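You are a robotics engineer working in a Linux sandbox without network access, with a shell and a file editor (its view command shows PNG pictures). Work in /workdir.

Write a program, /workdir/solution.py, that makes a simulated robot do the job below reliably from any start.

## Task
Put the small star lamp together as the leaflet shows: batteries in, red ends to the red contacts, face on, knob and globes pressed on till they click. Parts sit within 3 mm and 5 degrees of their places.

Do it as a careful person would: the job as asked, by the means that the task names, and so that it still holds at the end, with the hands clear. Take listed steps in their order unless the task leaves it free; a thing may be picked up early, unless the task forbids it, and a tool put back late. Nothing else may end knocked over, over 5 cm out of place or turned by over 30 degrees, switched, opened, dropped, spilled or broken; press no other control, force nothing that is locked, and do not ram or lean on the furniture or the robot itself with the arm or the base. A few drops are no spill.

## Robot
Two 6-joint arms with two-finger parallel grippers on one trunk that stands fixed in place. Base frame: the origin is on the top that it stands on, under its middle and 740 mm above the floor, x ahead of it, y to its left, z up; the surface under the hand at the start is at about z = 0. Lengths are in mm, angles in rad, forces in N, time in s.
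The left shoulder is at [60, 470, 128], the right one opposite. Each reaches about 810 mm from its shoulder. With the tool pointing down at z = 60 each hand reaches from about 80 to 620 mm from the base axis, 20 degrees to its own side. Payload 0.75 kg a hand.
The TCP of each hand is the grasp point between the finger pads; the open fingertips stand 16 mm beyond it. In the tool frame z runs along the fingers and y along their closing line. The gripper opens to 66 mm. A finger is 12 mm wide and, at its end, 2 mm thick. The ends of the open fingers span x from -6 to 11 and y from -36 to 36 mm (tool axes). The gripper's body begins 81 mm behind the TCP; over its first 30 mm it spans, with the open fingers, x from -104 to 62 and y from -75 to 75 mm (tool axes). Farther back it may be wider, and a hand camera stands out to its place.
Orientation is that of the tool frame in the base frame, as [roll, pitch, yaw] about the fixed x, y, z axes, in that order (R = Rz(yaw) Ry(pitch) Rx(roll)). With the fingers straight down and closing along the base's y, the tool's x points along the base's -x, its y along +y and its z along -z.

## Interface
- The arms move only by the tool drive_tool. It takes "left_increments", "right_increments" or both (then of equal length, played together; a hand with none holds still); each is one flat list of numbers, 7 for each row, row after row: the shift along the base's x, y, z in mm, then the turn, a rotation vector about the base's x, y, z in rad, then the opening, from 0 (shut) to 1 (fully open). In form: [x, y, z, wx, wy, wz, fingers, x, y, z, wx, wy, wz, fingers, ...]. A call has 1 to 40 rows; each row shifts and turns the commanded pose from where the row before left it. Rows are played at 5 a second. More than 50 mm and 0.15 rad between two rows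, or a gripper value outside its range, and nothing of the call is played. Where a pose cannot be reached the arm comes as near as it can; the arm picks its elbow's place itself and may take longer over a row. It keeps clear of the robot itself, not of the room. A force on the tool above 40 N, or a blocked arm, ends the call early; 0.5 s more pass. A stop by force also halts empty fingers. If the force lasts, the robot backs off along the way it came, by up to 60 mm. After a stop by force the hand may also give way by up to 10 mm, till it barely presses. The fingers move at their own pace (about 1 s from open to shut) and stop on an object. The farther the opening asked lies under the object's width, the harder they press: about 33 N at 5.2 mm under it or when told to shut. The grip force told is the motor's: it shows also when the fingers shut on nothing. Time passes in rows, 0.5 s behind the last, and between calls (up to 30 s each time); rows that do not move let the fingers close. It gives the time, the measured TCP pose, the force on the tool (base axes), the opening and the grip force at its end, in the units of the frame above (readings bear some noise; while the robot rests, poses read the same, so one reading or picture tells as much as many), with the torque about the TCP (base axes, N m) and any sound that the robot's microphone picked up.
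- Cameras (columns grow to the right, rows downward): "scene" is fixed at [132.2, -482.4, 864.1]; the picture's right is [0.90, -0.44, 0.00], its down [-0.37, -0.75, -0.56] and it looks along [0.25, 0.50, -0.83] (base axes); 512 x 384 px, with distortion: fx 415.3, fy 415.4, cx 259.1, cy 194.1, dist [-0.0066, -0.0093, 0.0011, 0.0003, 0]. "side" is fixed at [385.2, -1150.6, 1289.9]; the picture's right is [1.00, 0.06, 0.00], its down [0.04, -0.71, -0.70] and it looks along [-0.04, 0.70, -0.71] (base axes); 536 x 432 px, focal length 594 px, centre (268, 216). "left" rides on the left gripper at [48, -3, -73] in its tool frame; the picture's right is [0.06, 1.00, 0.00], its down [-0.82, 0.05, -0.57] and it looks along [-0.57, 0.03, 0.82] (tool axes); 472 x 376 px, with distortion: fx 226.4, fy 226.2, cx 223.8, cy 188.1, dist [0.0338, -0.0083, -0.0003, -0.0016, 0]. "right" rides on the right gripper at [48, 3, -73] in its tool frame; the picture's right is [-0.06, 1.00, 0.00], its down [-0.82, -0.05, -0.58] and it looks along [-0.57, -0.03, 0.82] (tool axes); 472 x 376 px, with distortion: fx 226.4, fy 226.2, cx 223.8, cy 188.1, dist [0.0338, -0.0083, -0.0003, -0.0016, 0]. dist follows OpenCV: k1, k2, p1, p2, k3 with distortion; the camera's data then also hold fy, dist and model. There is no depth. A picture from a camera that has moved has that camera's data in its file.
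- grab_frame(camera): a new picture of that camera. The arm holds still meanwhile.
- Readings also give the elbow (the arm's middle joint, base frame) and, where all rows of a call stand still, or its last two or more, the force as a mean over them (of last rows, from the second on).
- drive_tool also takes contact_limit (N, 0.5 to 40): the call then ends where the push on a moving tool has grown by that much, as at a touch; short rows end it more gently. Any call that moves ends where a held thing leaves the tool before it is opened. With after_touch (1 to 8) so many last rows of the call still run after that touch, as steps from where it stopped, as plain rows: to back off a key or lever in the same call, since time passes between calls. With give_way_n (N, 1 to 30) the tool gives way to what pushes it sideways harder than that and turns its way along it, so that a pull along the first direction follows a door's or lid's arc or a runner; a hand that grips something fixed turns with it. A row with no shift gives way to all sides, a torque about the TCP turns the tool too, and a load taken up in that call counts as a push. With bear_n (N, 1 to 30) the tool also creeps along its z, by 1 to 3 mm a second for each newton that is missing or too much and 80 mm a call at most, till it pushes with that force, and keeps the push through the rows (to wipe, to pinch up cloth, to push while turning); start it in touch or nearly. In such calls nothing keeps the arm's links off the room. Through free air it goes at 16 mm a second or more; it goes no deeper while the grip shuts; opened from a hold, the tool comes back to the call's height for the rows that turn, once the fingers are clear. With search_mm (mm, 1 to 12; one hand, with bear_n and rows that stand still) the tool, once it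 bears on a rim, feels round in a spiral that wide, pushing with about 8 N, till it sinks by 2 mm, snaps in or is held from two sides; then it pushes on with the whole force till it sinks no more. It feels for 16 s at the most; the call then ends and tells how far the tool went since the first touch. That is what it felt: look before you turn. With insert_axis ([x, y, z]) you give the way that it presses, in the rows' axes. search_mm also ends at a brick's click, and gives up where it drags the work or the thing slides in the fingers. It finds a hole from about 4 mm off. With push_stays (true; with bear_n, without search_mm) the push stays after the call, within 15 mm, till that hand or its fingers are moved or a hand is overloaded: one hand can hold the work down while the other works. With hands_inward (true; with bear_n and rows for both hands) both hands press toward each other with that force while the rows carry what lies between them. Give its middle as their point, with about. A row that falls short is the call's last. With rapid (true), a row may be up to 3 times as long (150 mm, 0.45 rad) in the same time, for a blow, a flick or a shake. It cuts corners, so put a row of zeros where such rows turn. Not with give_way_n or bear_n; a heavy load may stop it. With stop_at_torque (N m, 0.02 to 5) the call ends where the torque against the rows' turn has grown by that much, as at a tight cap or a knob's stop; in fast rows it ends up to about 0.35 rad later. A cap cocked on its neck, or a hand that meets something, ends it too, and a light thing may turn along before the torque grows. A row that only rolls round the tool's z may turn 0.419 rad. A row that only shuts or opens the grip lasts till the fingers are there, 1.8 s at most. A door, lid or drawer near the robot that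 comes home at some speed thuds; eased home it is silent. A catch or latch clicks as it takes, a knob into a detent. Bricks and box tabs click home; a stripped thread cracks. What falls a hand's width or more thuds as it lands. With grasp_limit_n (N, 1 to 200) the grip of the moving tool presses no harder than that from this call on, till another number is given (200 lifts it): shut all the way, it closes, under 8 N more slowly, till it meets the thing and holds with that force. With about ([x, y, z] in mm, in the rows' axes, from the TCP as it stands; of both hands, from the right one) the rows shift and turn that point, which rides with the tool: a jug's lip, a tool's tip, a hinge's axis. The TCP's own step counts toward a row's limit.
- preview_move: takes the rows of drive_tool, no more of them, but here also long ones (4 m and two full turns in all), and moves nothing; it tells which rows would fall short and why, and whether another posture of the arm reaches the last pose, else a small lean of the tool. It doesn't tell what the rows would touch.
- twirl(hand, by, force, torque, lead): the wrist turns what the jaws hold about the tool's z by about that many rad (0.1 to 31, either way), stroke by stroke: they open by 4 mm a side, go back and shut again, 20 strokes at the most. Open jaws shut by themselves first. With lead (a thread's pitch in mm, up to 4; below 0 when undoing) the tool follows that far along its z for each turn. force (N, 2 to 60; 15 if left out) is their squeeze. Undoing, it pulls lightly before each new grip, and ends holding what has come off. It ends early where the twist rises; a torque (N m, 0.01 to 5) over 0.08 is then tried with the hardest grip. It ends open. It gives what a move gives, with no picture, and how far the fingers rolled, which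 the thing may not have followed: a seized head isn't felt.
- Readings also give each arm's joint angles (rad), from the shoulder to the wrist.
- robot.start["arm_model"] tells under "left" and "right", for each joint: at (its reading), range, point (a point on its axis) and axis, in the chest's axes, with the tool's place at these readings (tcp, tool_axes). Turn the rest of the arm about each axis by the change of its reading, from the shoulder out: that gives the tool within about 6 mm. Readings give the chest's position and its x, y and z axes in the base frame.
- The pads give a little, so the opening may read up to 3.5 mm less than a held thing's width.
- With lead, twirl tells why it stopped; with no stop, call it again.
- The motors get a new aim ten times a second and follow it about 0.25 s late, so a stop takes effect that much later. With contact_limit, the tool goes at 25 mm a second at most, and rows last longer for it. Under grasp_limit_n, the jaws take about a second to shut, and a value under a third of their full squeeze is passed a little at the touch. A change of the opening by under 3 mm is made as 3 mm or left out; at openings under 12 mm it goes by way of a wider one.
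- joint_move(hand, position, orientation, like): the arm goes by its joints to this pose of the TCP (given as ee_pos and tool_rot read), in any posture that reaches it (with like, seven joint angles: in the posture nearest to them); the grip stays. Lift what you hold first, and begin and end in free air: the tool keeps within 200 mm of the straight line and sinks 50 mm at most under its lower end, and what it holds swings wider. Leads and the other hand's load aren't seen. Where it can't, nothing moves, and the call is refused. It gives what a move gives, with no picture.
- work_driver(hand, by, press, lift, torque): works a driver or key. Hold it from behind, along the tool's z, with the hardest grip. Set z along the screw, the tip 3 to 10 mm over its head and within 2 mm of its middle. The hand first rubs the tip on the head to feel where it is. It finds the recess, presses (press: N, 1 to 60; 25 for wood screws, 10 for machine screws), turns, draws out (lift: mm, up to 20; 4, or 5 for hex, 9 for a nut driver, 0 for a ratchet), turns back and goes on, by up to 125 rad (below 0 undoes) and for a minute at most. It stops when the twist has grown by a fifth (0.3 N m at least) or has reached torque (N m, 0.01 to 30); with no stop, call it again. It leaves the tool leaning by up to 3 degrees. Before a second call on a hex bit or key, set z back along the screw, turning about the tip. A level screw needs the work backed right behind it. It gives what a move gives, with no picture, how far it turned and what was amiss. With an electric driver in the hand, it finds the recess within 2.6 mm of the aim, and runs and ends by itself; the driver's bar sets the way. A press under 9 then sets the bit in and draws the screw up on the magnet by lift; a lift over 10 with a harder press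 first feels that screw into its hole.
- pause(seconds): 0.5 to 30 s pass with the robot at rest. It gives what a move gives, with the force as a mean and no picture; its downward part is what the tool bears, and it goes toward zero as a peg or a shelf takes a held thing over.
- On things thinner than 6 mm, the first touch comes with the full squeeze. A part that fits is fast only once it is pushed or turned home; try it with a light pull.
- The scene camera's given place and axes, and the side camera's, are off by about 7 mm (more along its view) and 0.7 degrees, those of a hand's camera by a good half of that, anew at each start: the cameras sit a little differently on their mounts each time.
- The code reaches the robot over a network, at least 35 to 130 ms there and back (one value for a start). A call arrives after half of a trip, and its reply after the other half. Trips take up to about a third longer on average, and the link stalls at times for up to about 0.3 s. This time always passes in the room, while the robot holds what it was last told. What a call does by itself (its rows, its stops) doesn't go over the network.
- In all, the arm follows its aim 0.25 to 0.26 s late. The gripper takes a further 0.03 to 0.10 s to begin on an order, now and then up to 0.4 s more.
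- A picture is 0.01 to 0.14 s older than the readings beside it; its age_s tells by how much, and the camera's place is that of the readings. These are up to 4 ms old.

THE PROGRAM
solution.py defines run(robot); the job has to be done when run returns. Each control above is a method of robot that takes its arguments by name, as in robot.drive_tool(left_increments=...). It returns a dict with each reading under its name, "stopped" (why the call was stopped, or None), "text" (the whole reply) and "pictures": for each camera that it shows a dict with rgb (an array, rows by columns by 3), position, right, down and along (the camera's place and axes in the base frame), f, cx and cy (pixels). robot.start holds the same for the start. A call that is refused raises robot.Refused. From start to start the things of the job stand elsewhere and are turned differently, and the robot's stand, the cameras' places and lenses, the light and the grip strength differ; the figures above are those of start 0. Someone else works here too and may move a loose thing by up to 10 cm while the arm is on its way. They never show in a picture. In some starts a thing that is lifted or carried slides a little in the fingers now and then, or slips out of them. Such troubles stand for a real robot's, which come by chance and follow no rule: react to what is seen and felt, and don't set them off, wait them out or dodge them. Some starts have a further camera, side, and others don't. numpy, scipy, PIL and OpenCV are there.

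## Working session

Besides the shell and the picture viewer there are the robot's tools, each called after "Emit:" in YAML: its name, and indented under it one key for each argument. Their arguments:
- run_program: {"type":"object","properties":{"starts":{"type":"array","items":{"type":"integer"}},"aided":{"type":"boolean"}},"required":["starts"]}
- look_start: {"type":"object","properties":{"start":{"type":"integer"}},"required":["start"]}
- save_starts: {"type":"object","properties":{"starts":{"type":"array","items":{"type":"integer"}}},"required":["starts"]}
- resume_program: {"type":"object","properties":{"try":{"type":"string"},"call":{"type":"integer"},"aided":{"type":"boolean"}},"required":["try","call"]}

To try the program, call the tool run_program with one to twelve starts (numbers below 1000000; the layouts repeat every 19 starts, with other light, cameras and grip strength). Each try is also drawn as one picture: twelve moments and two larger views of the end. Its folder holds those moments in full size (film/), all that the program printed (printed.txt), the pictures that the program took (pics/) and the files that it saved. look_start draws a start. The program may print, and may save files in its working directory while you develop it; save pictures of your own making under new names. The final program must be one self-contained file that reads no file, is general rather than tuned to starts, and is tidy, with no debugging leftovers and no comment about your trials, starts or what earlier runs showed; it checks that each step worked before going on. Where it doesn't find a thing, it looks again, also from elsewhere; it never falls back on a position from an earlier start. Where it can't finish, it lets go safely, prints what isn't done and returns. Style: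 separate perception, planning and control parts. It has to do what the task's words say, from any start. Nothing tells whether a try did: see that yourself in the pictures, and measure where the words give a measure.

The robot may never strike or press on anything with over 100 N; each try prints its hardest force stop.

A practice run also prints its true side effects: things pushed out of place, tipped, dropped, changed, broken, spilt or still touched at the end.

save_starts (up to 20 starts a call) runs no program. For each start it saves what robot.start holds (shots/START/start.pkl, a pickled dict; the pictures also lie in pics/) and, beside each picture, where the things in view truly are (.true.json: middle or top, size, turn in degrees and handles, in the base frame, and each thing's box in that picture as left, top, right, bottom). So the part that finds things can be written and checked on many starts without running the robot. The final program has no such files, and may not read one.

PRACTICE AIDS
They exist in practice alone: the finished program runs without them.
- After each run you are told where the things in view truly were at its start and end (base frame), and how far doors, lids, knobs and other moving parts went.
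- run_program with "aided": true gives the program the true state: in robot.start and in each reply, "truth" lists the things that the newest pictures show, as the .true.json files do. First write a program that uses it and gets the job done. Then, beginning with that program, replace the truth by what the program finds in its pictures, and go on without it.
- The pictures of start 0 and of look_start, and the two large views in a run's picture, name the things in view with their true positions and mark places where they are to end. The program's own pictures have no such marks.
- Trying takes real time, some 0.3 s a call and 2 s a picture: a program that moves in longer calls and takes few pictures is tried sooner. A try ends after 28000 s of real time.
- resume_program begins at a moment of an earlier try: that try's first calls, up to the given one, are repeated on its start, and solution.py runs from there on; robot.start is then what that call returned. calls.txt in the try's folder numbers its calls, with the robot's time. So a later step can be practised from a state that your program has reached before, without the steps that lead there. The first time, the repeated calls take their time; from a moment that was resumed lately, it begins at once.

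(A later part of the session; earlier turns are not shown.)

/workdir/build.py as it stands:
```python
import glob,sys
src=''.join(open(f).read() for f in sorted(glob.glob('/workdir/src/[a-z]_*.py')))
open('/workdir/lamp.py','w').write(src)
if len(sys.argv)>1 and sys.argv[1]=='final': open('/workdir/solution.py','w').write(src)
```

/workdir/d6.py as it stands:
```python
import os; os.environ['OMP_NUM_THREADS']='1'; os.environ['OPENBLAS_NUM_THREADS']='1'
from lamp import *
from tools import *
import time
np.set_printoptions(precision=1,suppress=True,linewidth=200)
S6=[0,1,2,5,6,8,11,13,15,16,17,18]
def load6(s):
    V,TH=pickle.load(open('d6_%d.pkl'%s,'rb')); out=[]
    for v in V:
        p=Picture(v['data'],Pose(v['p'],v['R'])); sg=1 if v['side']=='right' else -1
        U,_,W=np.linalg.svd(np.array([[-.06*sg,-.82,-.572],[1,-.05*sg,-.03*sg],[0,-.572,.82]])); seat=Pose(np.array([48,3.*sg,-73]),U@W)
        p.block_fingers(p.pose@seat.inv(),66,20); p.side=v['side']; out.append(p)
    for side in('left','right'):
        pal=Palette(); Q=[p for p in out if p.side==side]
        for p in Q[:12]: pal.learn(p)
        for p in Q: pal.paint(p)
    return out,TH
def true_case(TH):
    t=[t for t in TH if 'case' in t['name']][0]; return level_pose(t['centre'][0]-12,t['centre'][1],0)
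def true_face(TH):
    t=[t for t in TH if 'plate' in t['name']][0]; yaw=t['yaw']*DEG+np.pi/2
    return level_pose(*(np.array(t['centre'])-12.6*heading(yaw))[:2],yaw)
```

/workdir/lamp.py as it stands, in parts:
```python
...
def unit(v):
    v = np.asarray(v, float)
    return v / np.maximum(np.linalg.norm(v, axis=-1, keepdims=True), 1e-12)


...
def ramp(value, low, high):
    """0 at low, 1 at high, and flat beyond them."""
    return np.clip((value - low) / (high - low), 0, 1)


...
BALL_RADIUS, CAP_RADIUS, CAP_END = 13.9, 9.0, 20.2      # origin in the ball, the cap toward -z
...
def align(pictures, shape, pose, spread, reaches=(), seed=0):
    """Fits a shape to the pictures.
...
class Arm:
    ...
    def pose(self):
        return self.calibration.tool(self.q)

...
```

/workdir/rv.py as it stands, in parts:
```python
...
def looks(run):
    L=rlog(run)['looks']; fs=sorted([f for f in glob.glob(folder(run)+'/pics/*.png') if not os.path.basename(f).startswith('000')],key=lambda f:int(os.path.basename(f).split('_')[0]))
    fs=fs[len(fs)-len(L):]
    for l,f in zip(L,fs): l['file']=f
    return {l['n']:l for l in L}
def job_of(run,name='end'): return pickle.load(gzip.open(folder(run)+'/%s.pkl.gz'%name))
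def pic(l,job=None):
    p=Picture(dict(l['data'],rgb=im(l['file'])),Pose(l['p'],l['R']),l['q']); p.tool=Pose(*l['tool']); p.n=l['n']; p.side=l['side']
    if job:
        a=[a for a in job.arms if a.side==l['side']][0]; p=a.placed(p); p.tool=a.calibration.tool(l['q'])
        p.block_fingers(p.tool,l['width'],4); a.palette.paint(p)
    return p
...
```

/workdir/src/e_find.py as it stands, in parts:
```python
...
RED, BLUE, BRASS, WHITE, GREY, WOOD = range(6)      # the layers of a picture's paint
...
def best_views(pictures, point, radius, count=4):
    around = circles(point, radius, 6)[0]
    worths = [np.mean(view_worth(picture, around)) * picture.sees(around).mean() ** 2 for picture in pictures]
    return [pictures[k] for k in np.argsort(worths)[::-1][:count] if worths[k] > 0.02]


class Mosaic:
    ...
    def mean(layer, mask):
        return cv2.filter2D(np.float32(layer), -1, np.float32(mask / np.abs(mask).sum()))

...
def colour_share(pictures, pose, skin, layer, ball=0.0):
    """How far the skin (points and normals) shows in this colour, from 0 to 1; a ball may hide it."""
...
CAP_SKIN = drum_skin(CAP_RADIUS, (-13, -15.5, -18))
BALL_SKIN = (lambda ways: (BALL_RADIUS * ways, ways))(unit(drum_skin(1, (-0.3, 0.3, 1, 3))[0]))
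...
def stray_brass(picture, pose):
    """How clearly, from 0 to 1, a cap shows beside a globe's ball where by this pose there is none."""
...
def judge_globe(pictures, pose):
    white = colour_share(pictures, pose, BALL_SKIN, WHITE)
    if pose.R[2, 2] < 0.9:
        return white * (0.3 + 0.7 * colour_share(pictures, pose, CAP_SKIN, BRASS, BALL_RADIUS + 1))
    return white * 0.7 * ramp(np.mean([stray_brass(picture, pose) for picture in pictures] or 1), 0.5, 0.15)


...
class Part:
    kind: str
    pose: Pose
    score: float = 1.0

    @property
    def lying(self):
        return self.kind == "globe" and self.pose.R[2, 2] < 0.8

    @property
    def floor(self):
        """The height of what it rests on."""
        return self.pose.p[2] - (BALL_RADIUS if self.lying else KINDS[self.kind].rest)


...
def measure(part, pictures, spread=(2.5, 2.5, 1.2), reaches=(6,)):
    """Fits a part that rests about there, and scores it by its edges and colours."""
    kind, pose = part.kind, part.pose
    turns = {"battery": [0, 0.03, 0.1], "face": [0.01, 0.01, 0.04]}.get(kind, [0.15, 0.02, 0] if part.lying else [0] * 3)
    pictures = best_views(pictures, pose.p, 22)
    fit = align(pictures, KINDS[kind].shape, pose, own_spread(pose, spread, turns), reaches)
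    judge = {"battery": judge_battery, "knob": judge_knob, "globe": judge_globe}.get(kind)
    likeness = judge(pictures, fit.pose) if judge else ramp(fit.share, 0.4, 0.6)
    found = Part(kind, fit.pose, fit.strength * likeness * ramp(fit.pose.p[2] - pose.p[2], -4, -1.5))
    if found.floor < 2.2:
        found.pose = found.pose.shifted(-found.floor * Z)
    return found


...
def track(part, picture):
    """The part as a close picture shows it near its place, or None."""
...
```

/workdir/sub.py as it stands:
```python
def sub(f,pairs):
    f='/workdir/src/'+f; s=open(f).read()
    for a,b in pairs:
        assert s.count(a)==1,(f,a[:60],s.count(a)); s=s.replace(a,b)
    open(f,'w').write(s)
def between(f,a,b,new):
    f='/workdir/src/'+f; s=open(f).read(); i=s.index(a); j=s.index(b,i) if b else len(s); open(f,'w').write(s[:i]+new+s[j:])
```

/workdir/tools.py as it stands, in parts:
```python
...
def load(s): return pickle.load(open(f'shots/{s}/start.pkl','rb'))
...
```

View /workdir/v/a.png

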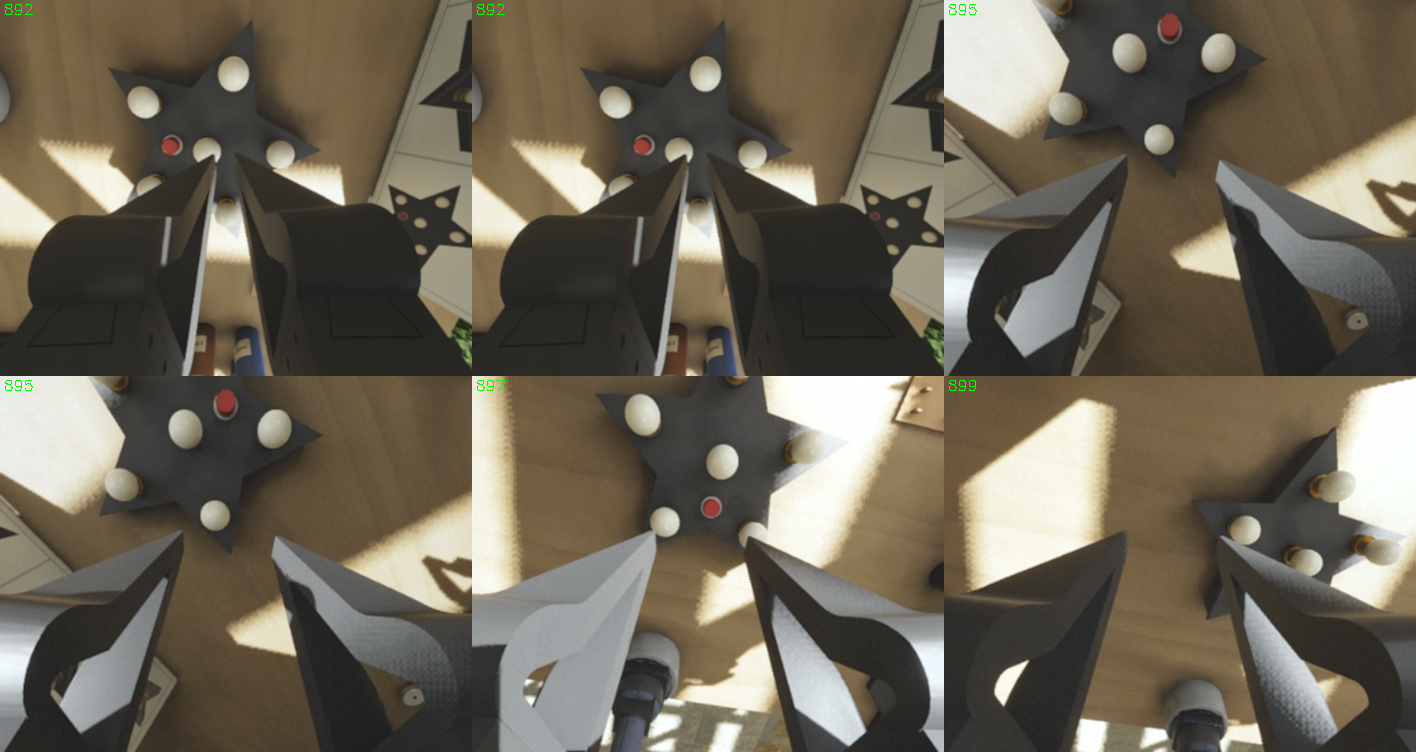

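```bash
cd /workdir && cat > t2.py <<'E'
import sys
from rv import *
for run in sys.argv[1:]:
  for f in sorted(glob.glob('runs/%s*'%run)):
    lg={n:(name,kw,r) for n,name,kw,r in pickle.load(open(f+'/log.pkl','rb'))['log']}
    kind=None;last=0
    for l in open(f+'/trace.txt'):
        w=l.split()
        if len(w)<2 or not w[0].isdigit(): continue
        if w[1]=='MOVE': kind=w[2][0]; side='left' if 'left' in l else 'right'
        if w[1]=='settle': last=int(w[0])
        if w[1]=='press' and float(w[3])<4.5:
            n=int(w[0]); rs=[lg[k][2] for k in range(last+1,n)]
            P=np.array([r[side+'_ee_pos'] for r in rs]); F=np.array([r.get(side+'_mean force',r[side+'_force']) for r in rs])
            sh=np.array([60,470 if side=='left' else -470])
            print(f[5:],n,kind,side[0],'reach %d'%np.linalg.norm(P[-1,:2]-sh),w[3],w[4][0],'Fz',np.round(F[:,2]).astype(int),'lat',np.round(F[-1,:2]).astype(int),'drift',(P[-1]-P[0]).round(1))
E
python3 t2.py 017 | grep " g "
```

```text
017_start1 363 g r reach 520 -1.0 T Fz [ 1 11 19] lat [0 4] drift [-0.1  0.5 -2.1]
017_start1 407 g r reach 528 -0.6 T Fz [ 7  9 16] lat [2 4] drift [-0.1 -0.7 -7.2]
017_start1 472 g l reach 483 -0.7 T Fz [ 4 10 16] lat [ 2 -2] drift [ 0.2  1.1 -4.7]
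017_start1 546 g l reach 416 -0.7 T Fz [ 4  8 16] lat [2 0] drift [ 0.7  0.8 -4.8]
017_start1 634 g l reach 437 -0.7 T Fz [ 2 12 17] lat [ 3 -1] drift [ 0.6  0.2 -2. ]
017_start1 707 g l reach 522 -2.3 T Fz [ 0  0  4  8 13 16] lat [ 3 -1] drift [-0.8  3.5 -7.9]
017_start2 264 g r reach 455 -1.1 T Fz [ 2  8 16 20] lat [1 2] drift [ 1.1 -0.3 -5.4]
017_start2 581 g r reach 519 -0.9 T Fz [ 2  7 15 17] lat [0 2] drift [ 0.8 -0.7 -5.6]
017_start2 844 g r reach 503 -0.4 T Fz [ 3 11 15 18] lat [1 0] drift [ 0.4 -0.8 -4.8]
017_start3 331 g r reach 543 -0.9 T Fz [ 2  7 14 19] lat [6 8] drift [-1.1 -0.3 -1.3]
017_start3 380 g r reach 532 -0.9 T Fz [ 3  9 12 18] lat [1 4] drift [-1.1 -1.  -6. ]
017_start3 437 g l reach 476 -1.6 T Fz [ 2  6 15 20] lat [ 2 -2] drift [ 0.2 -0.2 -5. ]
017_start3 514 g l reach 409 -0.7 T Fz [ 3  6 14] lat [ 1 -1] drift [ 0.2  0.3 -4.6]
017_start5 318 g r reach 536 -1.3 T Fz [ 2  7 16 19] lat [1 5] drift [-1.  -0.7 -5.6]
017_start5 369 g r reach 522 -0.7 T Fz [ 6  9 16 17] lat [0 3] drift [-0.6  0.1 -7.3]
017_start5 421 g l reach 404 -0.8 T Fz [ 3  7 16] lat [ 1 -1] drift [ 0.1  0.2 -3.1]
017_start5 509 g l reach 473 -1.1 T Fz [ 2  6 14] lat [ 2 -1] drift [ 0.3  0.1 -2.4]
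017_start5 597 g l reach 425 -1.6 T Fz [ 3 11 16 20] lat [ 1 -1] drift [-0.2  0.4 -3.4]
017_start5 689 g l reach 517 -0.8 T Fz [ 2  7 16 21] lat [ 4 -4] drift [ 0.4  0.2 -3.7]
017_start7 295 g r reach 500 -0.8 T Fz [ 8 12 16] lat [1 4] drift [ 0.8 -0.1 -8.3]
017_start7 450 g r reach 431 -0.3 T Fz [ 2  9 16 21] lat [0 2] drift [-0.1 -0.3 -3.1]
017_start7 565 g r reach 542 -0.9 T Fz [ 2  6 15 18] lat [-2 -2] drift [-0.1  0.2 -5.4]
017_start7 617 g r reach 451 1.2 T Fz [ 3 10 16 18] lat [0 1] drift [ 0.  -0.5 -4.6]
017_start7 729 g r reach 508 -0.9 T Fz [ 2 10 15 19] lat [3 6] drift [ 0.1 -0.5 -3.8]
017_start7 869 g r reach 559 -0.8 F Fz [-1  4  6 10 15 18 24 25 29] lat [4 3] drift [-1.8 -3.  -8.4]
017_start7 888 g r reach 557 -0.7 F Fz [ 1  1  7 10 14 21 24 32] lat [5 8] drift [-4.5 -4.4 -3.9]
017_start8 288 g r reach 506 -0.4 T Fz [ 2  7 15] lat [2 3] drift [-0.5 -0.7 -3.3]
017_start8 334 g r reach 519 0.7 T Fz [ 2 12 16] lat [1 0] drift [-0.1 -0.3 -2.5]
017_start8 415 g r reach 437 -0.1 T Fz [ 2  7 15 18] lat [2 3] drift [-0.4  0.1 -3.8]
017_start8 488 g r reach 545 1.3 T Fz [ 1  7 17] lat [2 4] drift [ 0.  -0.2 -1.8]
017_start8 827 g r reach 457 0.2 T Fz [ 4 11 16] lat [3 2] drift [-0.7 -0.2 -4.8]
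```

```bash
cd /workdir && awk '$1>=621 && $1<=702' runs/017_start7/trace.txt | cut -c1-200 | grep -v "hand loose\|settle\|measure"; awk '$1>=135 && $1<=160' runs/017_start3/trace.txt | cut -c1-250 | grep -v "hand loose"; awk '$1>=128 && $1<=165' runs/017_start8/trace.txt | cut -c1-250 | grep -v "hand loose";  python3 rv.py 017_start7 735 749 760 && cp v/a.png v/b.png; python3 rv.py 017_start8 136 138 140 && cp v/a.png v/c.png; python3 rv.py 017_start3 140 142 144; python3 -c "
import cv2,numpy as np
cv2.imwrite('v/a.png',np.vstack([cv2.imread('v/%s.png'%n) for n in 'bca']))"
```

```text
621 MOVE g(118,-236,13.9 L 0.47) right 88/0 o42 c0.0 -> put [ 160.  -210.    13.9] 28/0 c21.2
623   track g(118,-236,13.9 L 0.49) [-0.1  0.2  0. ]
629   fingers 0 25.4
630   hand tight [3.4 0.2 9.5] [ 0.2  0.2 -0.1] [ 0. -0.  0.] 0.73
640 MOVE g(159,-210,13.9 L 1.00) right 14/42 o42 c2.5 -> put [ 160.  -210.    20.2] 0/35 c11.0
642   track g(160,-210,13.9 L 0.12) [0.4 0.1 0. ]
642 >> a globe doesn't lie as it did
648 survey [ 160.2 -210.5   13.9] 60 g(159,-210,13.9 L 0.59) g(163,-153,20.2 0.18)
650 MOVE g(159,-210,13.9 L 0.59) right -179/27 o42 c1.2 -> put [  70.  -120.    13.9] -164/28 c24.1
653   track g(160,-210,13.9 L 0.46) [ 0.5 -0.2  0. ]
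661   fingers 0 25.7
662   hand tight [ 3.9 -0.2 10.3] [ 0.  -0.2 -0.1] [ 0.  0. -0.] 0.54
674 MOVE g(70,-119,13.9 L 1.00) right 29/42 o42 c2.7 -> put [  70.  -120.    20.2] -135/35 c11.7
674   route right 3
678   track g(69,-119,13.9 L 0.16) [-1.  -0.6  0. ]
685   fingers 0 26.1
686   hand tight [4.2 0.1 9.4] [-0.1  0.1  0.2] [ 0. -0. -0.] 1.00
696   ! preview_move None None right hand would fall short: row 2, 3, 4, 5, 6, 7, 8 (row 2: the arm would meet the robot's body; short by 38.0 mm and 0.471 rad; another posture of the arm reaches the 
698   ! preview_move None None right hand would fall short: row 2, 3, 4, 5, 6, 7, 8 (row 2: the arm would meet the robot's body; short by 18.0 mm and 0.14 rad; another posture of the arm reaches the l
700   ! preview_move None None right hand would fall short: row 2, 3, 4, 5, 6, 7, 8 (row 2: the arm would meet the robot's body; short by 45.0 mm and 0.663 rad; another posture of the arm reaches the 
702 MOVE g(71,-119,20.2 1.00) right -59/0 o44 c0.3 -> SEAT [235.8   6.   71.2] 136/0 c0.4
135   press above -0.4 True
140 MOVE b(518,-111,7.0 0.37) right 38/24 o66 c0.9 -> put [130.  30.   7.] 14/0 c10.6
142   track b(517,-112,7.0 0.38) [-1.6 -0.8  0. ]
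144   measure b(515,-113,7.0 0.00) [-1.2 -0.3  0. ]
144   track None 
144 >> a battery doesn't lie as it did
151 survey [ 517.2 -112.8    7. ] 150 f(387,346,-0.9 0.59) g(109,-153,13.9 L 0.58) g(113,-238,13.9 L 0.56) g(93,-81,13.9 L 0.51) g(311,-215,13.9 L 0.43) g(314,-107,13.9 L 0.40) k(331,-152,7.0 0.33) g(517,-190,13.9 L 0.55) b(619,-96,7.0 0.34)
153 MOVE b(619,-96,7.0 0.34) right -132/24 o66 c36.4 -> put [130.  30.   7.] 15/0 c46.5
155   track b(618,-95,7.0 0.48) [-1.2  0.8  0. ]
157   measure b(618,-95,7.0 0.49) [0.4 0.  0. ]
159   measure b(618,-95,7.0 0.48) [-0.5  0.2  0. ]
129   settle [-0.4  0.1  0.5] [ 0.3 -0.2 -0.3]
132   ! drive_tool None snap 
133   press above 0.5 True
136 MOVE b(363,-253,9.5 0.32) right 73/0 o30 c0.9 -> put [ 520. -270.    7.] 29/0 c9.1
139   track b(363,-253,9.4 0.41) [-0.4  0.1 -0. ]
141   measure b(362,-253,9.4 0.39) [-0.1  0.4 -0. ]
143   measure b(362,-252,9.4 0.43) [ 0.1  0.3 -0. ]
144   settle [0.2 0.  0.4] [ 0.1 -0.1  0.1]
145   fingers 0 20.5
146 >> the fingers missed a battery
149 MOVE b(362,-252,9.4 0.32) right 163/24 o66 c7.4 -> SEAT [322.6 -30.   17. ] 0/0 c7.5
151   track b(362,-253,9.4 0.38) [-0.9 -1.2 -0. ]
153   measure b(361,-253,9.3 0.44) [-0.3  0.3 -0.1]
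155   measure b(361,-253,9.2 0.43) [-0.2  0.1 -0.1]
156   settle [ 0.3 -0.3 -0.1] [-0.   0.2  0.2]
157   fingers 0 49.1
158   hand tight [ 3.4  0.7 16.7] [0.  0.7 0. ] [ 0.7  0.  -1. ] 0.90
163   lamp [-0.7 -1.   0.1] 0.2 0.79 195
163   lamp [-0.7 -1.   0.1] 0.2 0.78 195
165   lamp [ 0.1 -0.2  0.3] 0.0 0.82 144
165   lamp [ 0.1 -0.2  0.3] 0.0 0.81 144
```

View /workdir/v/a.png

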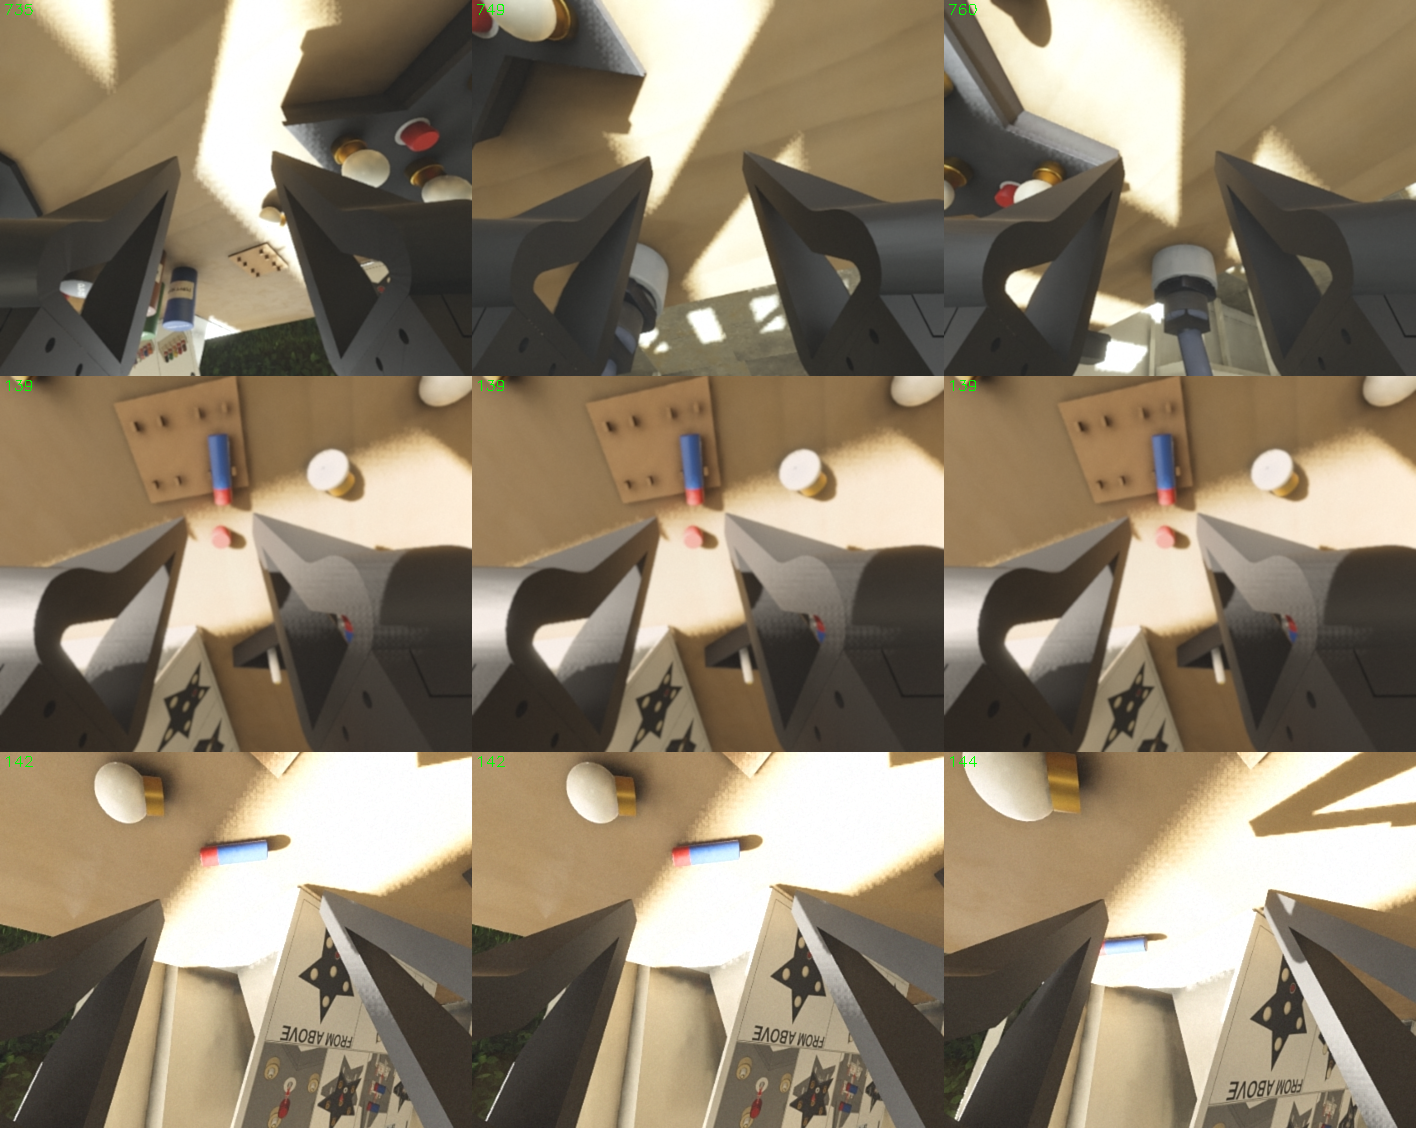

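```bash
cd /workdir && cat src/c_vision.py | sed -n 1,170p; sed -n 150,228p src/b_shapes.py
```

```text
# ======================================================================
# Perception: pictures, and laying a shape over them
# ======================================================================

def sample(image, pixels):
    """The image's values at an array of pixels of any shape."""
    flat = np.asarray(pixels, np.float32).reshape(-1, 2)
    padded = np.zeros((len(flat) // 1024 + 1, 1024, 2), np.float32)
    padded.reshape(-1, 2)[:len(flat)] = flat
    values = cv2.remap(image, padded, None, cv2.INTER_LINEAR).reshape((-1,) + image.shape[2:])
    return values[:len(flat)].reshape(np.shape(pixels)[:-1] + image.shape[2:])


class Picture:
    """A picture with its lens, its camera's pose and a mask of what isn't blocked."""

    def __init__(self, data, pose, joints=None):
        self.data, self.pose, self.joints = data, pose, joints
        self.rgb = np.asarray(data["rgb"], np.uint8)
        self.light = cv2.GaussianBlur((self.rgb / np.float32(255)) ** 2.4, (0, 0), 0.6)
        self.focal = np.array([data["f"], data.get("fy", data["f"])])
        self.centre = np.array([data["cx"], data["cy"]]) - 0.5
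        self.dist = np.array(data.get("dist", np.zeros(5)))
        self.free = np.pad(np.full(np.subtract(self.rgb.shape[:2], 6), 255, np.uint8), 3)
        self.glare = cv2.erode(np.uint8(self.light.min(-1) > 0.8), np.ones((3, 3)))
        self.paint = None       # see Palette

    def hues(self):
        """Red and blue against green, and the brightness, all as logarithms."""
        logs = np.log(cv2.GaussianBlur(np.float32(self.rgb), (0, 0), 0.7) + 8)
        return np.dstack([logs[..., 0] - logs[..., 1], logs[..., 2] - logs[..., 1], logs.mean(-1)])

    def paint_at(self, pixels):
        return sample(self.paint, pixels) / np.float32(127) - 1

    def moved(self, pose):
        """The same picture, as if its camera were elsewhere."""
        other = copy.copy(self)
        other.pose = pose
        return other

    def project(self, points):
        local = (points - self.pose.p) @ self.pose.R
        depth = np.maximum(local[..., 2], 1)
        x, y = local[..., 0] / depth, local[..., 1] / depth
        k1, k2, p1, p2, k3 = self.dist
        r2 = np.minimum(x * x + y * y, 3)
        gain = 1 + r2 * (k1 + r2 * (k2 + r2 * k3))
        bent = np.stack([x * gain + 2 * p1 * x * y + p2 * (r2 + 2 * x * x),
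                         y * gain + 2 * p2 * x * y + p1 * (r2 + 2 * y * y)], -1)
        return np.where(local[..., 2:] > 1, np.clip(bent * self.focal + self.centre, -5e3, 5e3), -5e3)

    def open_at(self, pixels):
        return sample(self.free, pixels) > 252

    def sees(self, points):
        return self.open_at(self.project(points))

    def block(self, pixels, margin):
        hull = cv2.convexHull(np.round(pixels).astype(np.int32))
        cv2.fillConvexPoly(self.free, hull, 0)
        cv2.polylines(self.free, [hull], True, 0, 2 * margin)

    def block_fingers(self, tool, opening, margin):
        for corners in finger_corners(opening):
            near, far, far_root, near_root = self.project(tool(corners))
            self.block([near, far, far + 4 * (far_root - far), near + 6 * (near_root - near)], margin)


@dataclass
class Fit:
    pose: Pose
    weight: np.ndarray      # information on a nudge in the thing's own frame, in 1 / pixel^2
    share: float            # of the edge points in view, those found in their places
    strength: float         # the same, with each point counted by how distinct its edge is
    count: int


def moved_by(pose, step):
    """The pose after a small step in its own frame."""
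    return pose @ Pose(step[:3], turn(step[3:]))


def edge_profiles(pictures, shape, pose, offsets):
    """Edge strength across each edge point in view, and the pixels it moves by a step of the pose."""
    strengths, motions = [np.zeros((0, len(offsets)))], [np.zeros((0, 6))]
    for picture in pictures:
        edges = shape(pose.inv()(picture.pose.p))
        pixels = picture.project(pose(edges[0]))
        shown = picture.open_at(pixels)
        if offsets[-1] < 3:
            shown &= sample(picture.glare, pixels) == 0
        (points, tangents), pixels = kept(edges, shown), pixels[shown]
        along = unit(picture.project(pose(points + 0.1 * tangents)) - pixels)
        across = along[:, ::-1] * [1, -1]
        spots = pixels[:, None] + across[:, None] * offsets[:, None]
        before, after = (sum(sample(picture.light, spots + (side * across + k * along)[:, None])
                             for k in (-0.8, 0, 0.8)) / 3 for side in (-0.5, 0.5))
        level = ndimage.uniform_filter1d((before + after).mean(-1) / 2, int(5 / (offsets[1] - offsets[0])), axis=1)
        if offsets[-1] < 3:
            level = level.mean(1, keepdims=True)
        strengths.append(np.linalg.norm(after - before, axis=-1) / (3 * level + 0.04) * picture.open_at(spots))
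        slope = np.stack([np.sum((picture.project(pose(points + 0.01 * e)) - pixels) * across, 1) / 0.01
                          for e in np.eye(3)], 1)
        motions.append(np.hstack([slope, np.cross(points, slope)]))
    return np.vstack(strengths), np.vstack(motions)


def search_shape(pictures, shape, pose, spread, reaches, seed=0):
    """Coarse stage: a random search for the pose whose edges gather the most strength."""
    rng, prior = np.random.default_rng(seed), np.diag(1 / np.square(spread))
    gone = np.zeros(6)
    for reach in reaches:
        offsets = np.arange(-reach - 4, reach + 4.1, 0.5)
        strength, motion = edge_profiles(pictures, shape, pose, offsets)
        if len(motion) < 8:
            break
        strength = strength / (strength + 0.08)
        strength -= 0.7 * ndimage.uniform_filter1d(strength, 15, axis=1)
        mean = np.zeros(6)
        scatter = np.linalg.inv(prior + motion.T @ motion / len(motion) / (reach / 3) ** 2)
        for _ in range(7):
            width = max(0.5, np.sqrt(np.sum(motion @ scatter * motion) / len(motion)) / 3.5)
            smooth = ndimage.gaussian_filter1d(strength, 2 * width, axis=1)
            steps = mean + rng.standard_normal((500, 6)) @ np.linalg.cholesky(scatter).T
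            cells = np.clip(np.round(2 * (steps @ motion.T - offsets[0])).astype(int), 0, len(offsets) - 1)
            score = smooth[np.arange(len(motion)), cells].sum(1) - 0.1 * np.square((steps + gone) / spread).sum(1)
            best = steps[np.argsort(-score)[:40]]
            mean, scatter = best.mean(0), 0.75 * np.cov(best.T) + 0.25 * scatter
        pose, gone = moved_by(pose, mean), gone + mean
    return pose, gone


def align(pictures, shape, pose, spread, reaches=(), seed=0):
    """Fits a shape to the pictures.

    spread is how far the pose may be off along and about its own axes; reaches are the pixel
    ranges of the coarse passes that are needed to get within a pixel or two.
    """
    spread = np.asarray(spread, float)
    pose, gone = search_shape(pictures, shape, pose, spread, reaches, seed)
    prior = np.diag(1 / np.square(spread))
    for reach in (2.0, 1.5, 1.2):
        offsets = np.arange(-reach - 0.5, reach + 0.6, 0.25)
        strength, motion = edge_profiles(pictures, shape, pose, offsets)
        if len(motion) < 8:
            return Fit(pose, np.zeros((6, 6)), 0.0, 0.0, 0)
        left, middle, right = strength[:, :-2], strength[:, 1:-1], strength[:, 2:]
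        peaks = (middle >= left) & (middle > right) & (middle > 0.03)
        at = np.arange(len(motion)), np.argmax(peaks * middle * np.exp(-(offsets[1:-1] / reach) ** 2), 1)
        bend = np.minimum(left[at] - 2 * middle[at] + right[at], -1e-9)
        found = np.where(peaks[at], offsets[1:-1][at[1]] + 0.125 * (left[at] - right[at]) / bend, 0)
        step = np.zeros(6)
        for _ in range(5):
            miss = motion @ step - found
            trust = peaks[at] / (1 + (miss / 0.5) ** 2)
            weight = motion.T @ (motion * trust[:, None])
            step = np.linalg.solve(weight + prior, motion.T @ (trust * found) - prior @ gone)
        pose, gone = moved_by(pose, step), gone + step
    met = peaks[at] & (np.abs(miss) < 0.7)
    return Fit(pose, weight, met.mean(), np.mean(met * middle[at] / (middle[at] + 0.08)), len(miss))
def hidden_by(shape, spheres):
    """The shape without what lies behind these spheres, given as rows of centre and radius."""
    def rest(eye):
        edges = shape(eye)
        sight, inward = unit(eye - edges[0])[:, None], spheres[:, :3] - edges[0][:, None]
        behind = (np.linalg.norm(np.cross(inward, sight), axis=-1) < spheres[:, 3] + 1) & (
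            np.sum(inward * sight, -1) > -spheres[:, 3])
        return kept(edges, ~behind.any(1))
    return rest


def drum_edges(eye, radius, low, high, count=16):
    """The outline and the near end's rim of a cylinder about the z axis."""
    parts = [flanks(eye, np.zeros(3), radius, low, high, max(2, int((high - low) / 4)))]
    for z, outward in ((low, -1), (high, 1)):
        rim = circles(z * Z, radius, count)
        parts.append(kept(rim, (facing(eye, rim) > 0) | ((eye[2] - z) * outward > 0)))
    return joined(*parts)


def knob_shape(eye):
    return drum_edges(eye, KNOB_RADIUS, -KNOB_HALF, KNOB_HALF, 20)


def battery_shape(eye):
    lay = spin(1, np.pi / 2)
    band = circles(BATTERY_BAND * Z, BATTERY_RADIUS, 16)
    edges = joined(drum_edges(eye @ lay, BATTERY_RADIUS, -BATTERY_HALF, BATTERY_HALF),
                   kept(band, facing(eye @ lay, band) > 0.2))
    return edges[0] @ lay.T, edges[1] @ lay.T


def ball_shape(eye, count=28):
    sight, ratio = unit(eye), BALL_RADIUS / np.linalg.norm(eye)
    across = unit(np.cross(sight, [0.6, 0.48, 0.64]))
    frame = np.array([across, np.cross(sight, across), sight])
    points, tangents = circles(BALL_RADIUS * ratio * Z, BALL_RADIUS * np.sqrt(1 - ratio ** 2), count)
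    return points @ frame, tangents @ frame


def globe_shape(eye):
    neck = -np.sqrt(BALL_RADIUS ** 2 - CAP_RADIUS ** 2)
    ball, cap = ball_shape(eye), drum_edges(eye, CAP_RADIUS, -CAP_END, neck - 0.5, 20)
    to_cap = unit(cap[0] - eye)
    nearest = eye + to_cap * np.minimum(-to_cap @ eye, np.linalg.norm(cap[0] - eye, axis=1))[:, None]
    lines = ball[0][:, None] + unit(eye - ball[0])[:, None] * np.arange(0, 25, 2)[:, None]
    in_cap = (np.hypot(lines[..., 0], lines[..., 1]) < CAP_RADIUS) & (np.abs(lines[..., 2] + 15) < 5.5)
    return joined(kept(ball, ~in_cap.any(1)), kept(cap, np.linalg.norm(nearest, axis=1) > BALL_RADIUS + 0.1))


def finger_corners(opening):
    one = FINGER - (FULL_OPENING - opening) / 2 * Y
    return one, one * [1, -1, 1]


def finger_shape(eye):
    return joined(*[segments(corners[a], corners[b], count) for corners in finger_corners(FULL_OPENING)
                    for a, b, count in ((0, 1, 5), (1, 2, 14), (0, 3, 12))])


@dataclass(frozen=True)
class Kind:
    shape: object
    balls: np.ndarray       # rows of centre and radius that fill its bulk
    rest: float             # its origin's height when it stands on something
    axis: np.ndarray        # it looks the same when turned about this, if it is round
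    entry: float            # how far over its seat it first touches it


def balls(centres, radius):
    return np.array([[*centre, radius] for centre in np.atleast_2d(centres)])


KINDS = {
    "battery": Kind(battery_shape, balls(np.outer((-20, -10, 0, 10, 20), X), 7.5), BATTERY_RADIUS, X, 6.5),
    "face": Kind(face_shape, balls(POSTS + 10 * Z, 12.5), 0.0, Z, POST_TOP - CASE_TOP),
    "knob": Kind(knob_shape, balls(0 * Z, 10.5), KNOB_HALF, Z, 7.2),
    "globe": Kind(globe_shape, np.vstack([balls(0 * Z, 14), balls(-14 * Z, 10)]), CAP_END, Z, 7.4),
}
```

```bash
cd /workdir && python3 - <<'E'
from sub import *
between('e_find','def judge_globe','@dataclass(eq=False)\nclass Part','''def judge_globe(pictures, pose):
    """By the ball's white and by the cap, which has to show where the ball doesn't hide it, and nowhere else."""
    in_view = max(ramp(unit(picture.pose.p - pose.p) @ pose.R[:, 2], 0.85, 0.55) for picture in pictures)
    brass = colour_share(pictures, pose, CAP_SKIN, BRASS, BALL_RADIUS + 1)
    bare = ramp(np.mean([stray_brass(picture, pose) for picture in pictures]), 0.5, 0.15)
    return (colour_share(pictures, pose, BALL_SKIN, WHITE) * (0.7 + in_view * (0.7 * brass - 0.4))
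            * max(bare, in_view * brass))


''')
E
cat sub.py; sed -n '/^def judge_globe/,/^class Part/p' src/e_find.py
```

```text
def sub(f,pairs):
    f='/workdir/src/'+f; s=open(f).read()
    for a,b in pairs:
        assert s.count(a)==1,(f,a[:60],s.count(a)); s=s.replace(a,b)
    open(f,'w').write(s)
def between(f,a,b,new):
    f='/workdir/src/'+f; s=open(f).read(); i=s.index(a); j=s.index(b,i) if b else len(s); open(f,'w').write(s[:i]+new+s[j:])
def judge_globe(pictures, pose):
    white = colour_share(pictures, pose, BALL_SKIN, WHITE)
    if pose.R[2, 2] < 0.9:
        return white * (0.3 + 0.7 * colour_share(pictures, pose, CAP_SKIN, BRASS, BALL_RADIUS + 1))
    return white * 0.7 * ramp(np.mean([stray_brass(picture, pose) for picture in pictures] or 1), 0.5, 0.15)


@dataclass(eq=False)
class Part:Traceback (most recent call last):
  File "<stdin>", line 2, in <module>
  File "/workdir/sub.py", line 7, in between
    f='/workdir/src/'+f; s=open(f).read(); i=s.index(a); j=s.index(b,i) if b else len(s); open(f,'w').write(s[:i]+new+s[j:])
                           ~~~~^^^
FileNotFoundError: [Errno 2] No such file or directory: '/workdir/src/e_find'
```

```bash
cd /workdir && python3 - <<'E'
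from sub import *
between('e_find.py','def judge_globe','@dataclass(eq=False)\nclass Part','''def judge_globe(pictures, pose):
    """By the ball's white and by the cap, which has to show where the ball doesn't hide it, and nowhere else."""
    in_view = max(ramp(unit(picture.pose.p - pose.p) @ pose.R[:, 2], 0.85, 0.55) for picture in pictures)
    brass = colour_share(pictures, pose, CAP_SKIN, BRASS, BALL_RADIUS + 1)
    bare = ramp(np.mean([stray_brass(picture, pose) for picture in pictures]), 0.5, 0.15)
    return (colour_share(pictures, pose, BALL_SKIN, WHITE) * (0.7 + in_view * (0.7 * brass - 0.4))
            * max(bare, in_view * brass))


''')
sub('e_find.py',[
('''    score: float = 1.0

    @property
    def lying''','''    score: float = 1.0      # by its edges and its colours; 1 where a hand has put it
    outline: float = 1.0    # by its edges alone

    @property
    def lying'''),
('''    pictures = best_views(pictures, pose.p, 22)
    fit = align''','''    pictures = best_views(pictures, pose.p, 22)
    if not pictures:
        return Part(kind, pose, 0.0, 0.0)
    fit = align'''),
('''    found = Part(kind, fit.pose, fit.strength * likeness * ramp(fit.pose.p[2] - pose.p[2], -4, -1.5))
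''','''    found = Part(kind, fit.pose, fit.strength * likeness * ramp(fit.pose.p[2] - pose.p[2], -4, -1.5), fit.strength)
'''),
])
E
python3 build.py && cat > t3.py <<'E'
from rv import *
def case(run,sv,near,ns):
    job=job_of(run,sv); L=looks(run); part=min(job.scene.parts,key=lambda p:np.hypot(*(p.pose.p[:2]-near)))
    print(run,part.kind,part.pose.p,part.lying,'%.2f'%part.score)
    for n in ns:
        p=pic(L[n],job); a=measure(part,[p],(4,4,0.3),(14,8,5)); t=track(part,p)
        f=align([p],globe_shape,a.pose,[.1]*3+[.001]*3)
        print('  ',n,'again',(a.pose.p-part.pose.p).round(1),'%.2f out %.2f share %.2f n %d'%(a.score,a.outline,f.share,f.count),'| track',t and (t.pose.p.round(0),t.lying,round(t.score,2)))
if __name__=='__main__':
  case('017_start2','survey2',(82,-172),[272,274,276,293,306])
  case('017_start8','survey2',(100,-120),[514,526,538])
  case('017_start3','survey3',(160,-90),[544,556,558,560])
  case('017_start7','survey5',(160,-210),[642,653])
  case('017_start7','survey5',(163,-153),[735,737,739,749])
  case('017_start7','survey6',(194,-184),[760,762])
E
python3 t3.py; cat runs/*/printed.txt >/dev/null; python3 - <<'E'
import pickle,glob,collections
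c=collections.Counter()
for f in glob.glob('/workdir/runs/01[4-7]*/log.pkl'):
    for n,name,kw,r in pickle.load(open(f,'rb'))['log']: c[str(r.get('heard'))]+=1
print(c)
E
```

```text
017_start2 globe [  83.1 -172.7   13.9] True 0.47
   272 again [-1.   0.3  0. ] 0.42 out 0.74 share 0.80 n 30 | track (array([  82., -172.,   14.]), np.True_, np.float64(0.42))
   274 again [-1.1  0.2  0. ] 0.23 out 0.69 share 0.89 n 28 | track (array([  82., -172.,   14.]), np.True_, np.float64(0.23))
   276 again [-0.5  0.1  0. ] 0.07 out 0.54 share 0.79 n 28 | track None
   293 again [-0.7  0.1  0. ] 0.41 out 0.73 share 0.80 n 30 | track (array([  82., -173.,   14.]), np.True_, np.float64(0.41))
   306 again [-0.8  0.2  0. ] 0.40 out 0.71 share 0.77 n 30 | track (array([  82., -172.,   14.]), np.True_, np.float64(0.4))
017_start8 globe [  99.8 -179.3   13.9] True 0.44
   514 again [ 0.6 -0.4  0. ] 0.00 out 0.00 share 0.00 n 37 | track None
   526 again [ 0.5 -0.3  0. ] 0.00 out 0.00 share 0.00 n 37 | track None
   538 again [0.  0.2 0. ] 0.00 out 0.00 share 0.00 n 37 | track None
017_start3 globe [161.  -91.1  13.9] True 0.59
   544 again [-0.4 -0.2  0. ] 0.21 out 0.57 share 0.91 n 32 | track (array([161., -91.,  14.]), np.True_, np.float64(0.21))
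   556 again [0.1 0.5 0. ] 0.43 out 0.56 share 0.69 n 55 | track (array([161., -91.,  14.]), np.True_, np.float64(0.43))
   558 again [0.4 0.7 0. ] 0.46 out 0.57 share 0.70 n 56 | track (array([161., -90.,  14.]), np.True_, np.float64(0.46))
   560 again [0.4 0.6 0. ] 0.39 out 0.52 share 0.64 n 55 | track (array([161., -90.,  14.]), np.True_, np.float64(0.39))
017_start7 globe [ 118.4 -236.7   13.9] True 0.47
   642 again [-1.3  1.9  0. ] 0.01 out 0.08 share 0.10 n 42 | track None
   653 again [-0.4  2.2  0. ] 0.00 out 0.12 share 0.24 n 54 | track None
017_start7 globe [ 118.4 -236.7   13.9] True 0.47
   735 again [-6.2  0.   0. ] 0.00 out 0.06 share 0.13 n 55 | track None
   737 again [-4.   2.6  0. ] 0.00 out 0.02 share 0.04 n 56 | track None
   739 again [-5.3  2.1  0. ] 0.00 out 0.05 share 0.13 n 55 | track None
   749 again [ 0.1 -1.   0. ] 0.00 out 0.01 share 0.04 n 55 | track None
017_start7 globe [ 160.  -210.4   13.9] True 0.59
   760 again [0. 0. 0.] 0.00 out 0.00 share 0.00 n 56 | track None
   762 again [-3.5  1.6  0. ] 0.00 out 0.01 share 0.00 n 48 | track None
Counter({'None': 6493, 'snap': 54})
```

```bash
cd /workdir && cat > t3b.py <<'E'
from t3 import *
case('017_start8','survey3',(100,-120),[514,526,538])
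case('017_start7','survey6',(160,-210),[642,653])
case('017_start7','survey6',(163,-153),[735,737,739,749])
case('017_start7','survey7',(194,-184),[760,762])
E
python3 t3b.py; grep -c survey runs/017_start{7,8}/trace.txt; grep survey runs/017_start8/trace.txt | head -4 | cut -c1-200
```

```text
017_start8 globe [ 101.1 -120.    13.9] True 0.32
   514 again [-0.6 -0.   0. ] 0.24 out 0.47 share 0.75 n 32 | track (array([ 101., -120.,   14.]), np.True_, np.float64(0.24))
   526 again [-0.6 -0.1  0. ] 0.26 out 0.49 share 0.72 n 32 | track (array([ 101., -120.,   14.]), np.True_, np.float64(0.26))
   538 again [-0.2  0.1  0. ] 0.27 out 0.49 share 0.77 n 31 | track (array([ 101., -120.,   14.]), np.True_, np.float64(0.27))
017_start7 globe [ 160.  -210.4   13.9] True 0.59
   642 again [-0.7 -0.4  0. ] 0.23 out 0.60 share 0.89 n 28 | track (array([ 159., -211.,   14.]), np.True_, np.float64(0.23))
   653 again [ 0.5 -0.2  0. ] 0.46 out 0.55 share 0.82 n 55 | track (array([ 161., -211.,   14.]), np.True_, np.float64(0.46))
017_start7 globe [ 163.1 -154.    20.2] False 0.18
   735 again [-0.6  2.   0. ] 0.11 out 0.17 share 0.40 n 10 | track (array([ 162., -149.,   20.]), np.False_, np.float64(0.21))
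   737 again [0.9 1.6 0. ] 0.13 out 0.21 share 0.31 n 13 | track (array([ 164., -152.,   20.]), np.False_, np.float64(0.13))
   739 again [1.4 0.8 0. ] 0.14 out 0.24 share 0.45 n 11 | track (array([ 160., -147.,   20.]), np.False_, np.float64(0.2))
   749 again [ 5.4 -0.6  0. ] 0.10 out 0.15 share 0.27 n 11 | track (array([ 168., -150.,   20.]), np.False_, np.float64(0.27))
017_start7 globe [ 194.4 -185.    20.2] False 0.15
   760 again [0.3 1.5 0. ] 0.15 out 0.23 share 0.30 n 10 | track (array([ 195., -184.,   20.]), np.False_, np.float64(0.15))
   762 again [ 3.8 -1.8  0. ] 0.04 out 0.06 share 0.09 n 32 | track None
runs/017_start7/trace.txt:10
runs/017_start8/trace.txt:25
97 survey [301.7 -29.8   0. ] 450 f(198,253,-0.8 0.63) g(114,-193,13.9 L 0.47) g(33,-275,13.9 L 0.44) g(213,-255,13.9 L 0.41) g(157,-263,13.9 L 0.40) b(519,-312,7.0 0.37) g(459,-363,13.9 L 0.35) b(363
369 survey [  92.5 -183.    20.2] 60 g(157,-263,13.9 L 0.40) g(459,-363,13.9 L 0.35) g(287,-226,13.9 L 0.26) g(99,-179,13.9 L 0.44)
521 survey [  96.  -122.6   20.2] 60 g(459,-363,13.9 L 0.35) g(101,-119,13.9 L 0.32)
533 survey [  95.8 -122.8   20.2] 60 g(459,-363,13.9 L 0.35) g(100,-120,13.9 L 0.34)
```

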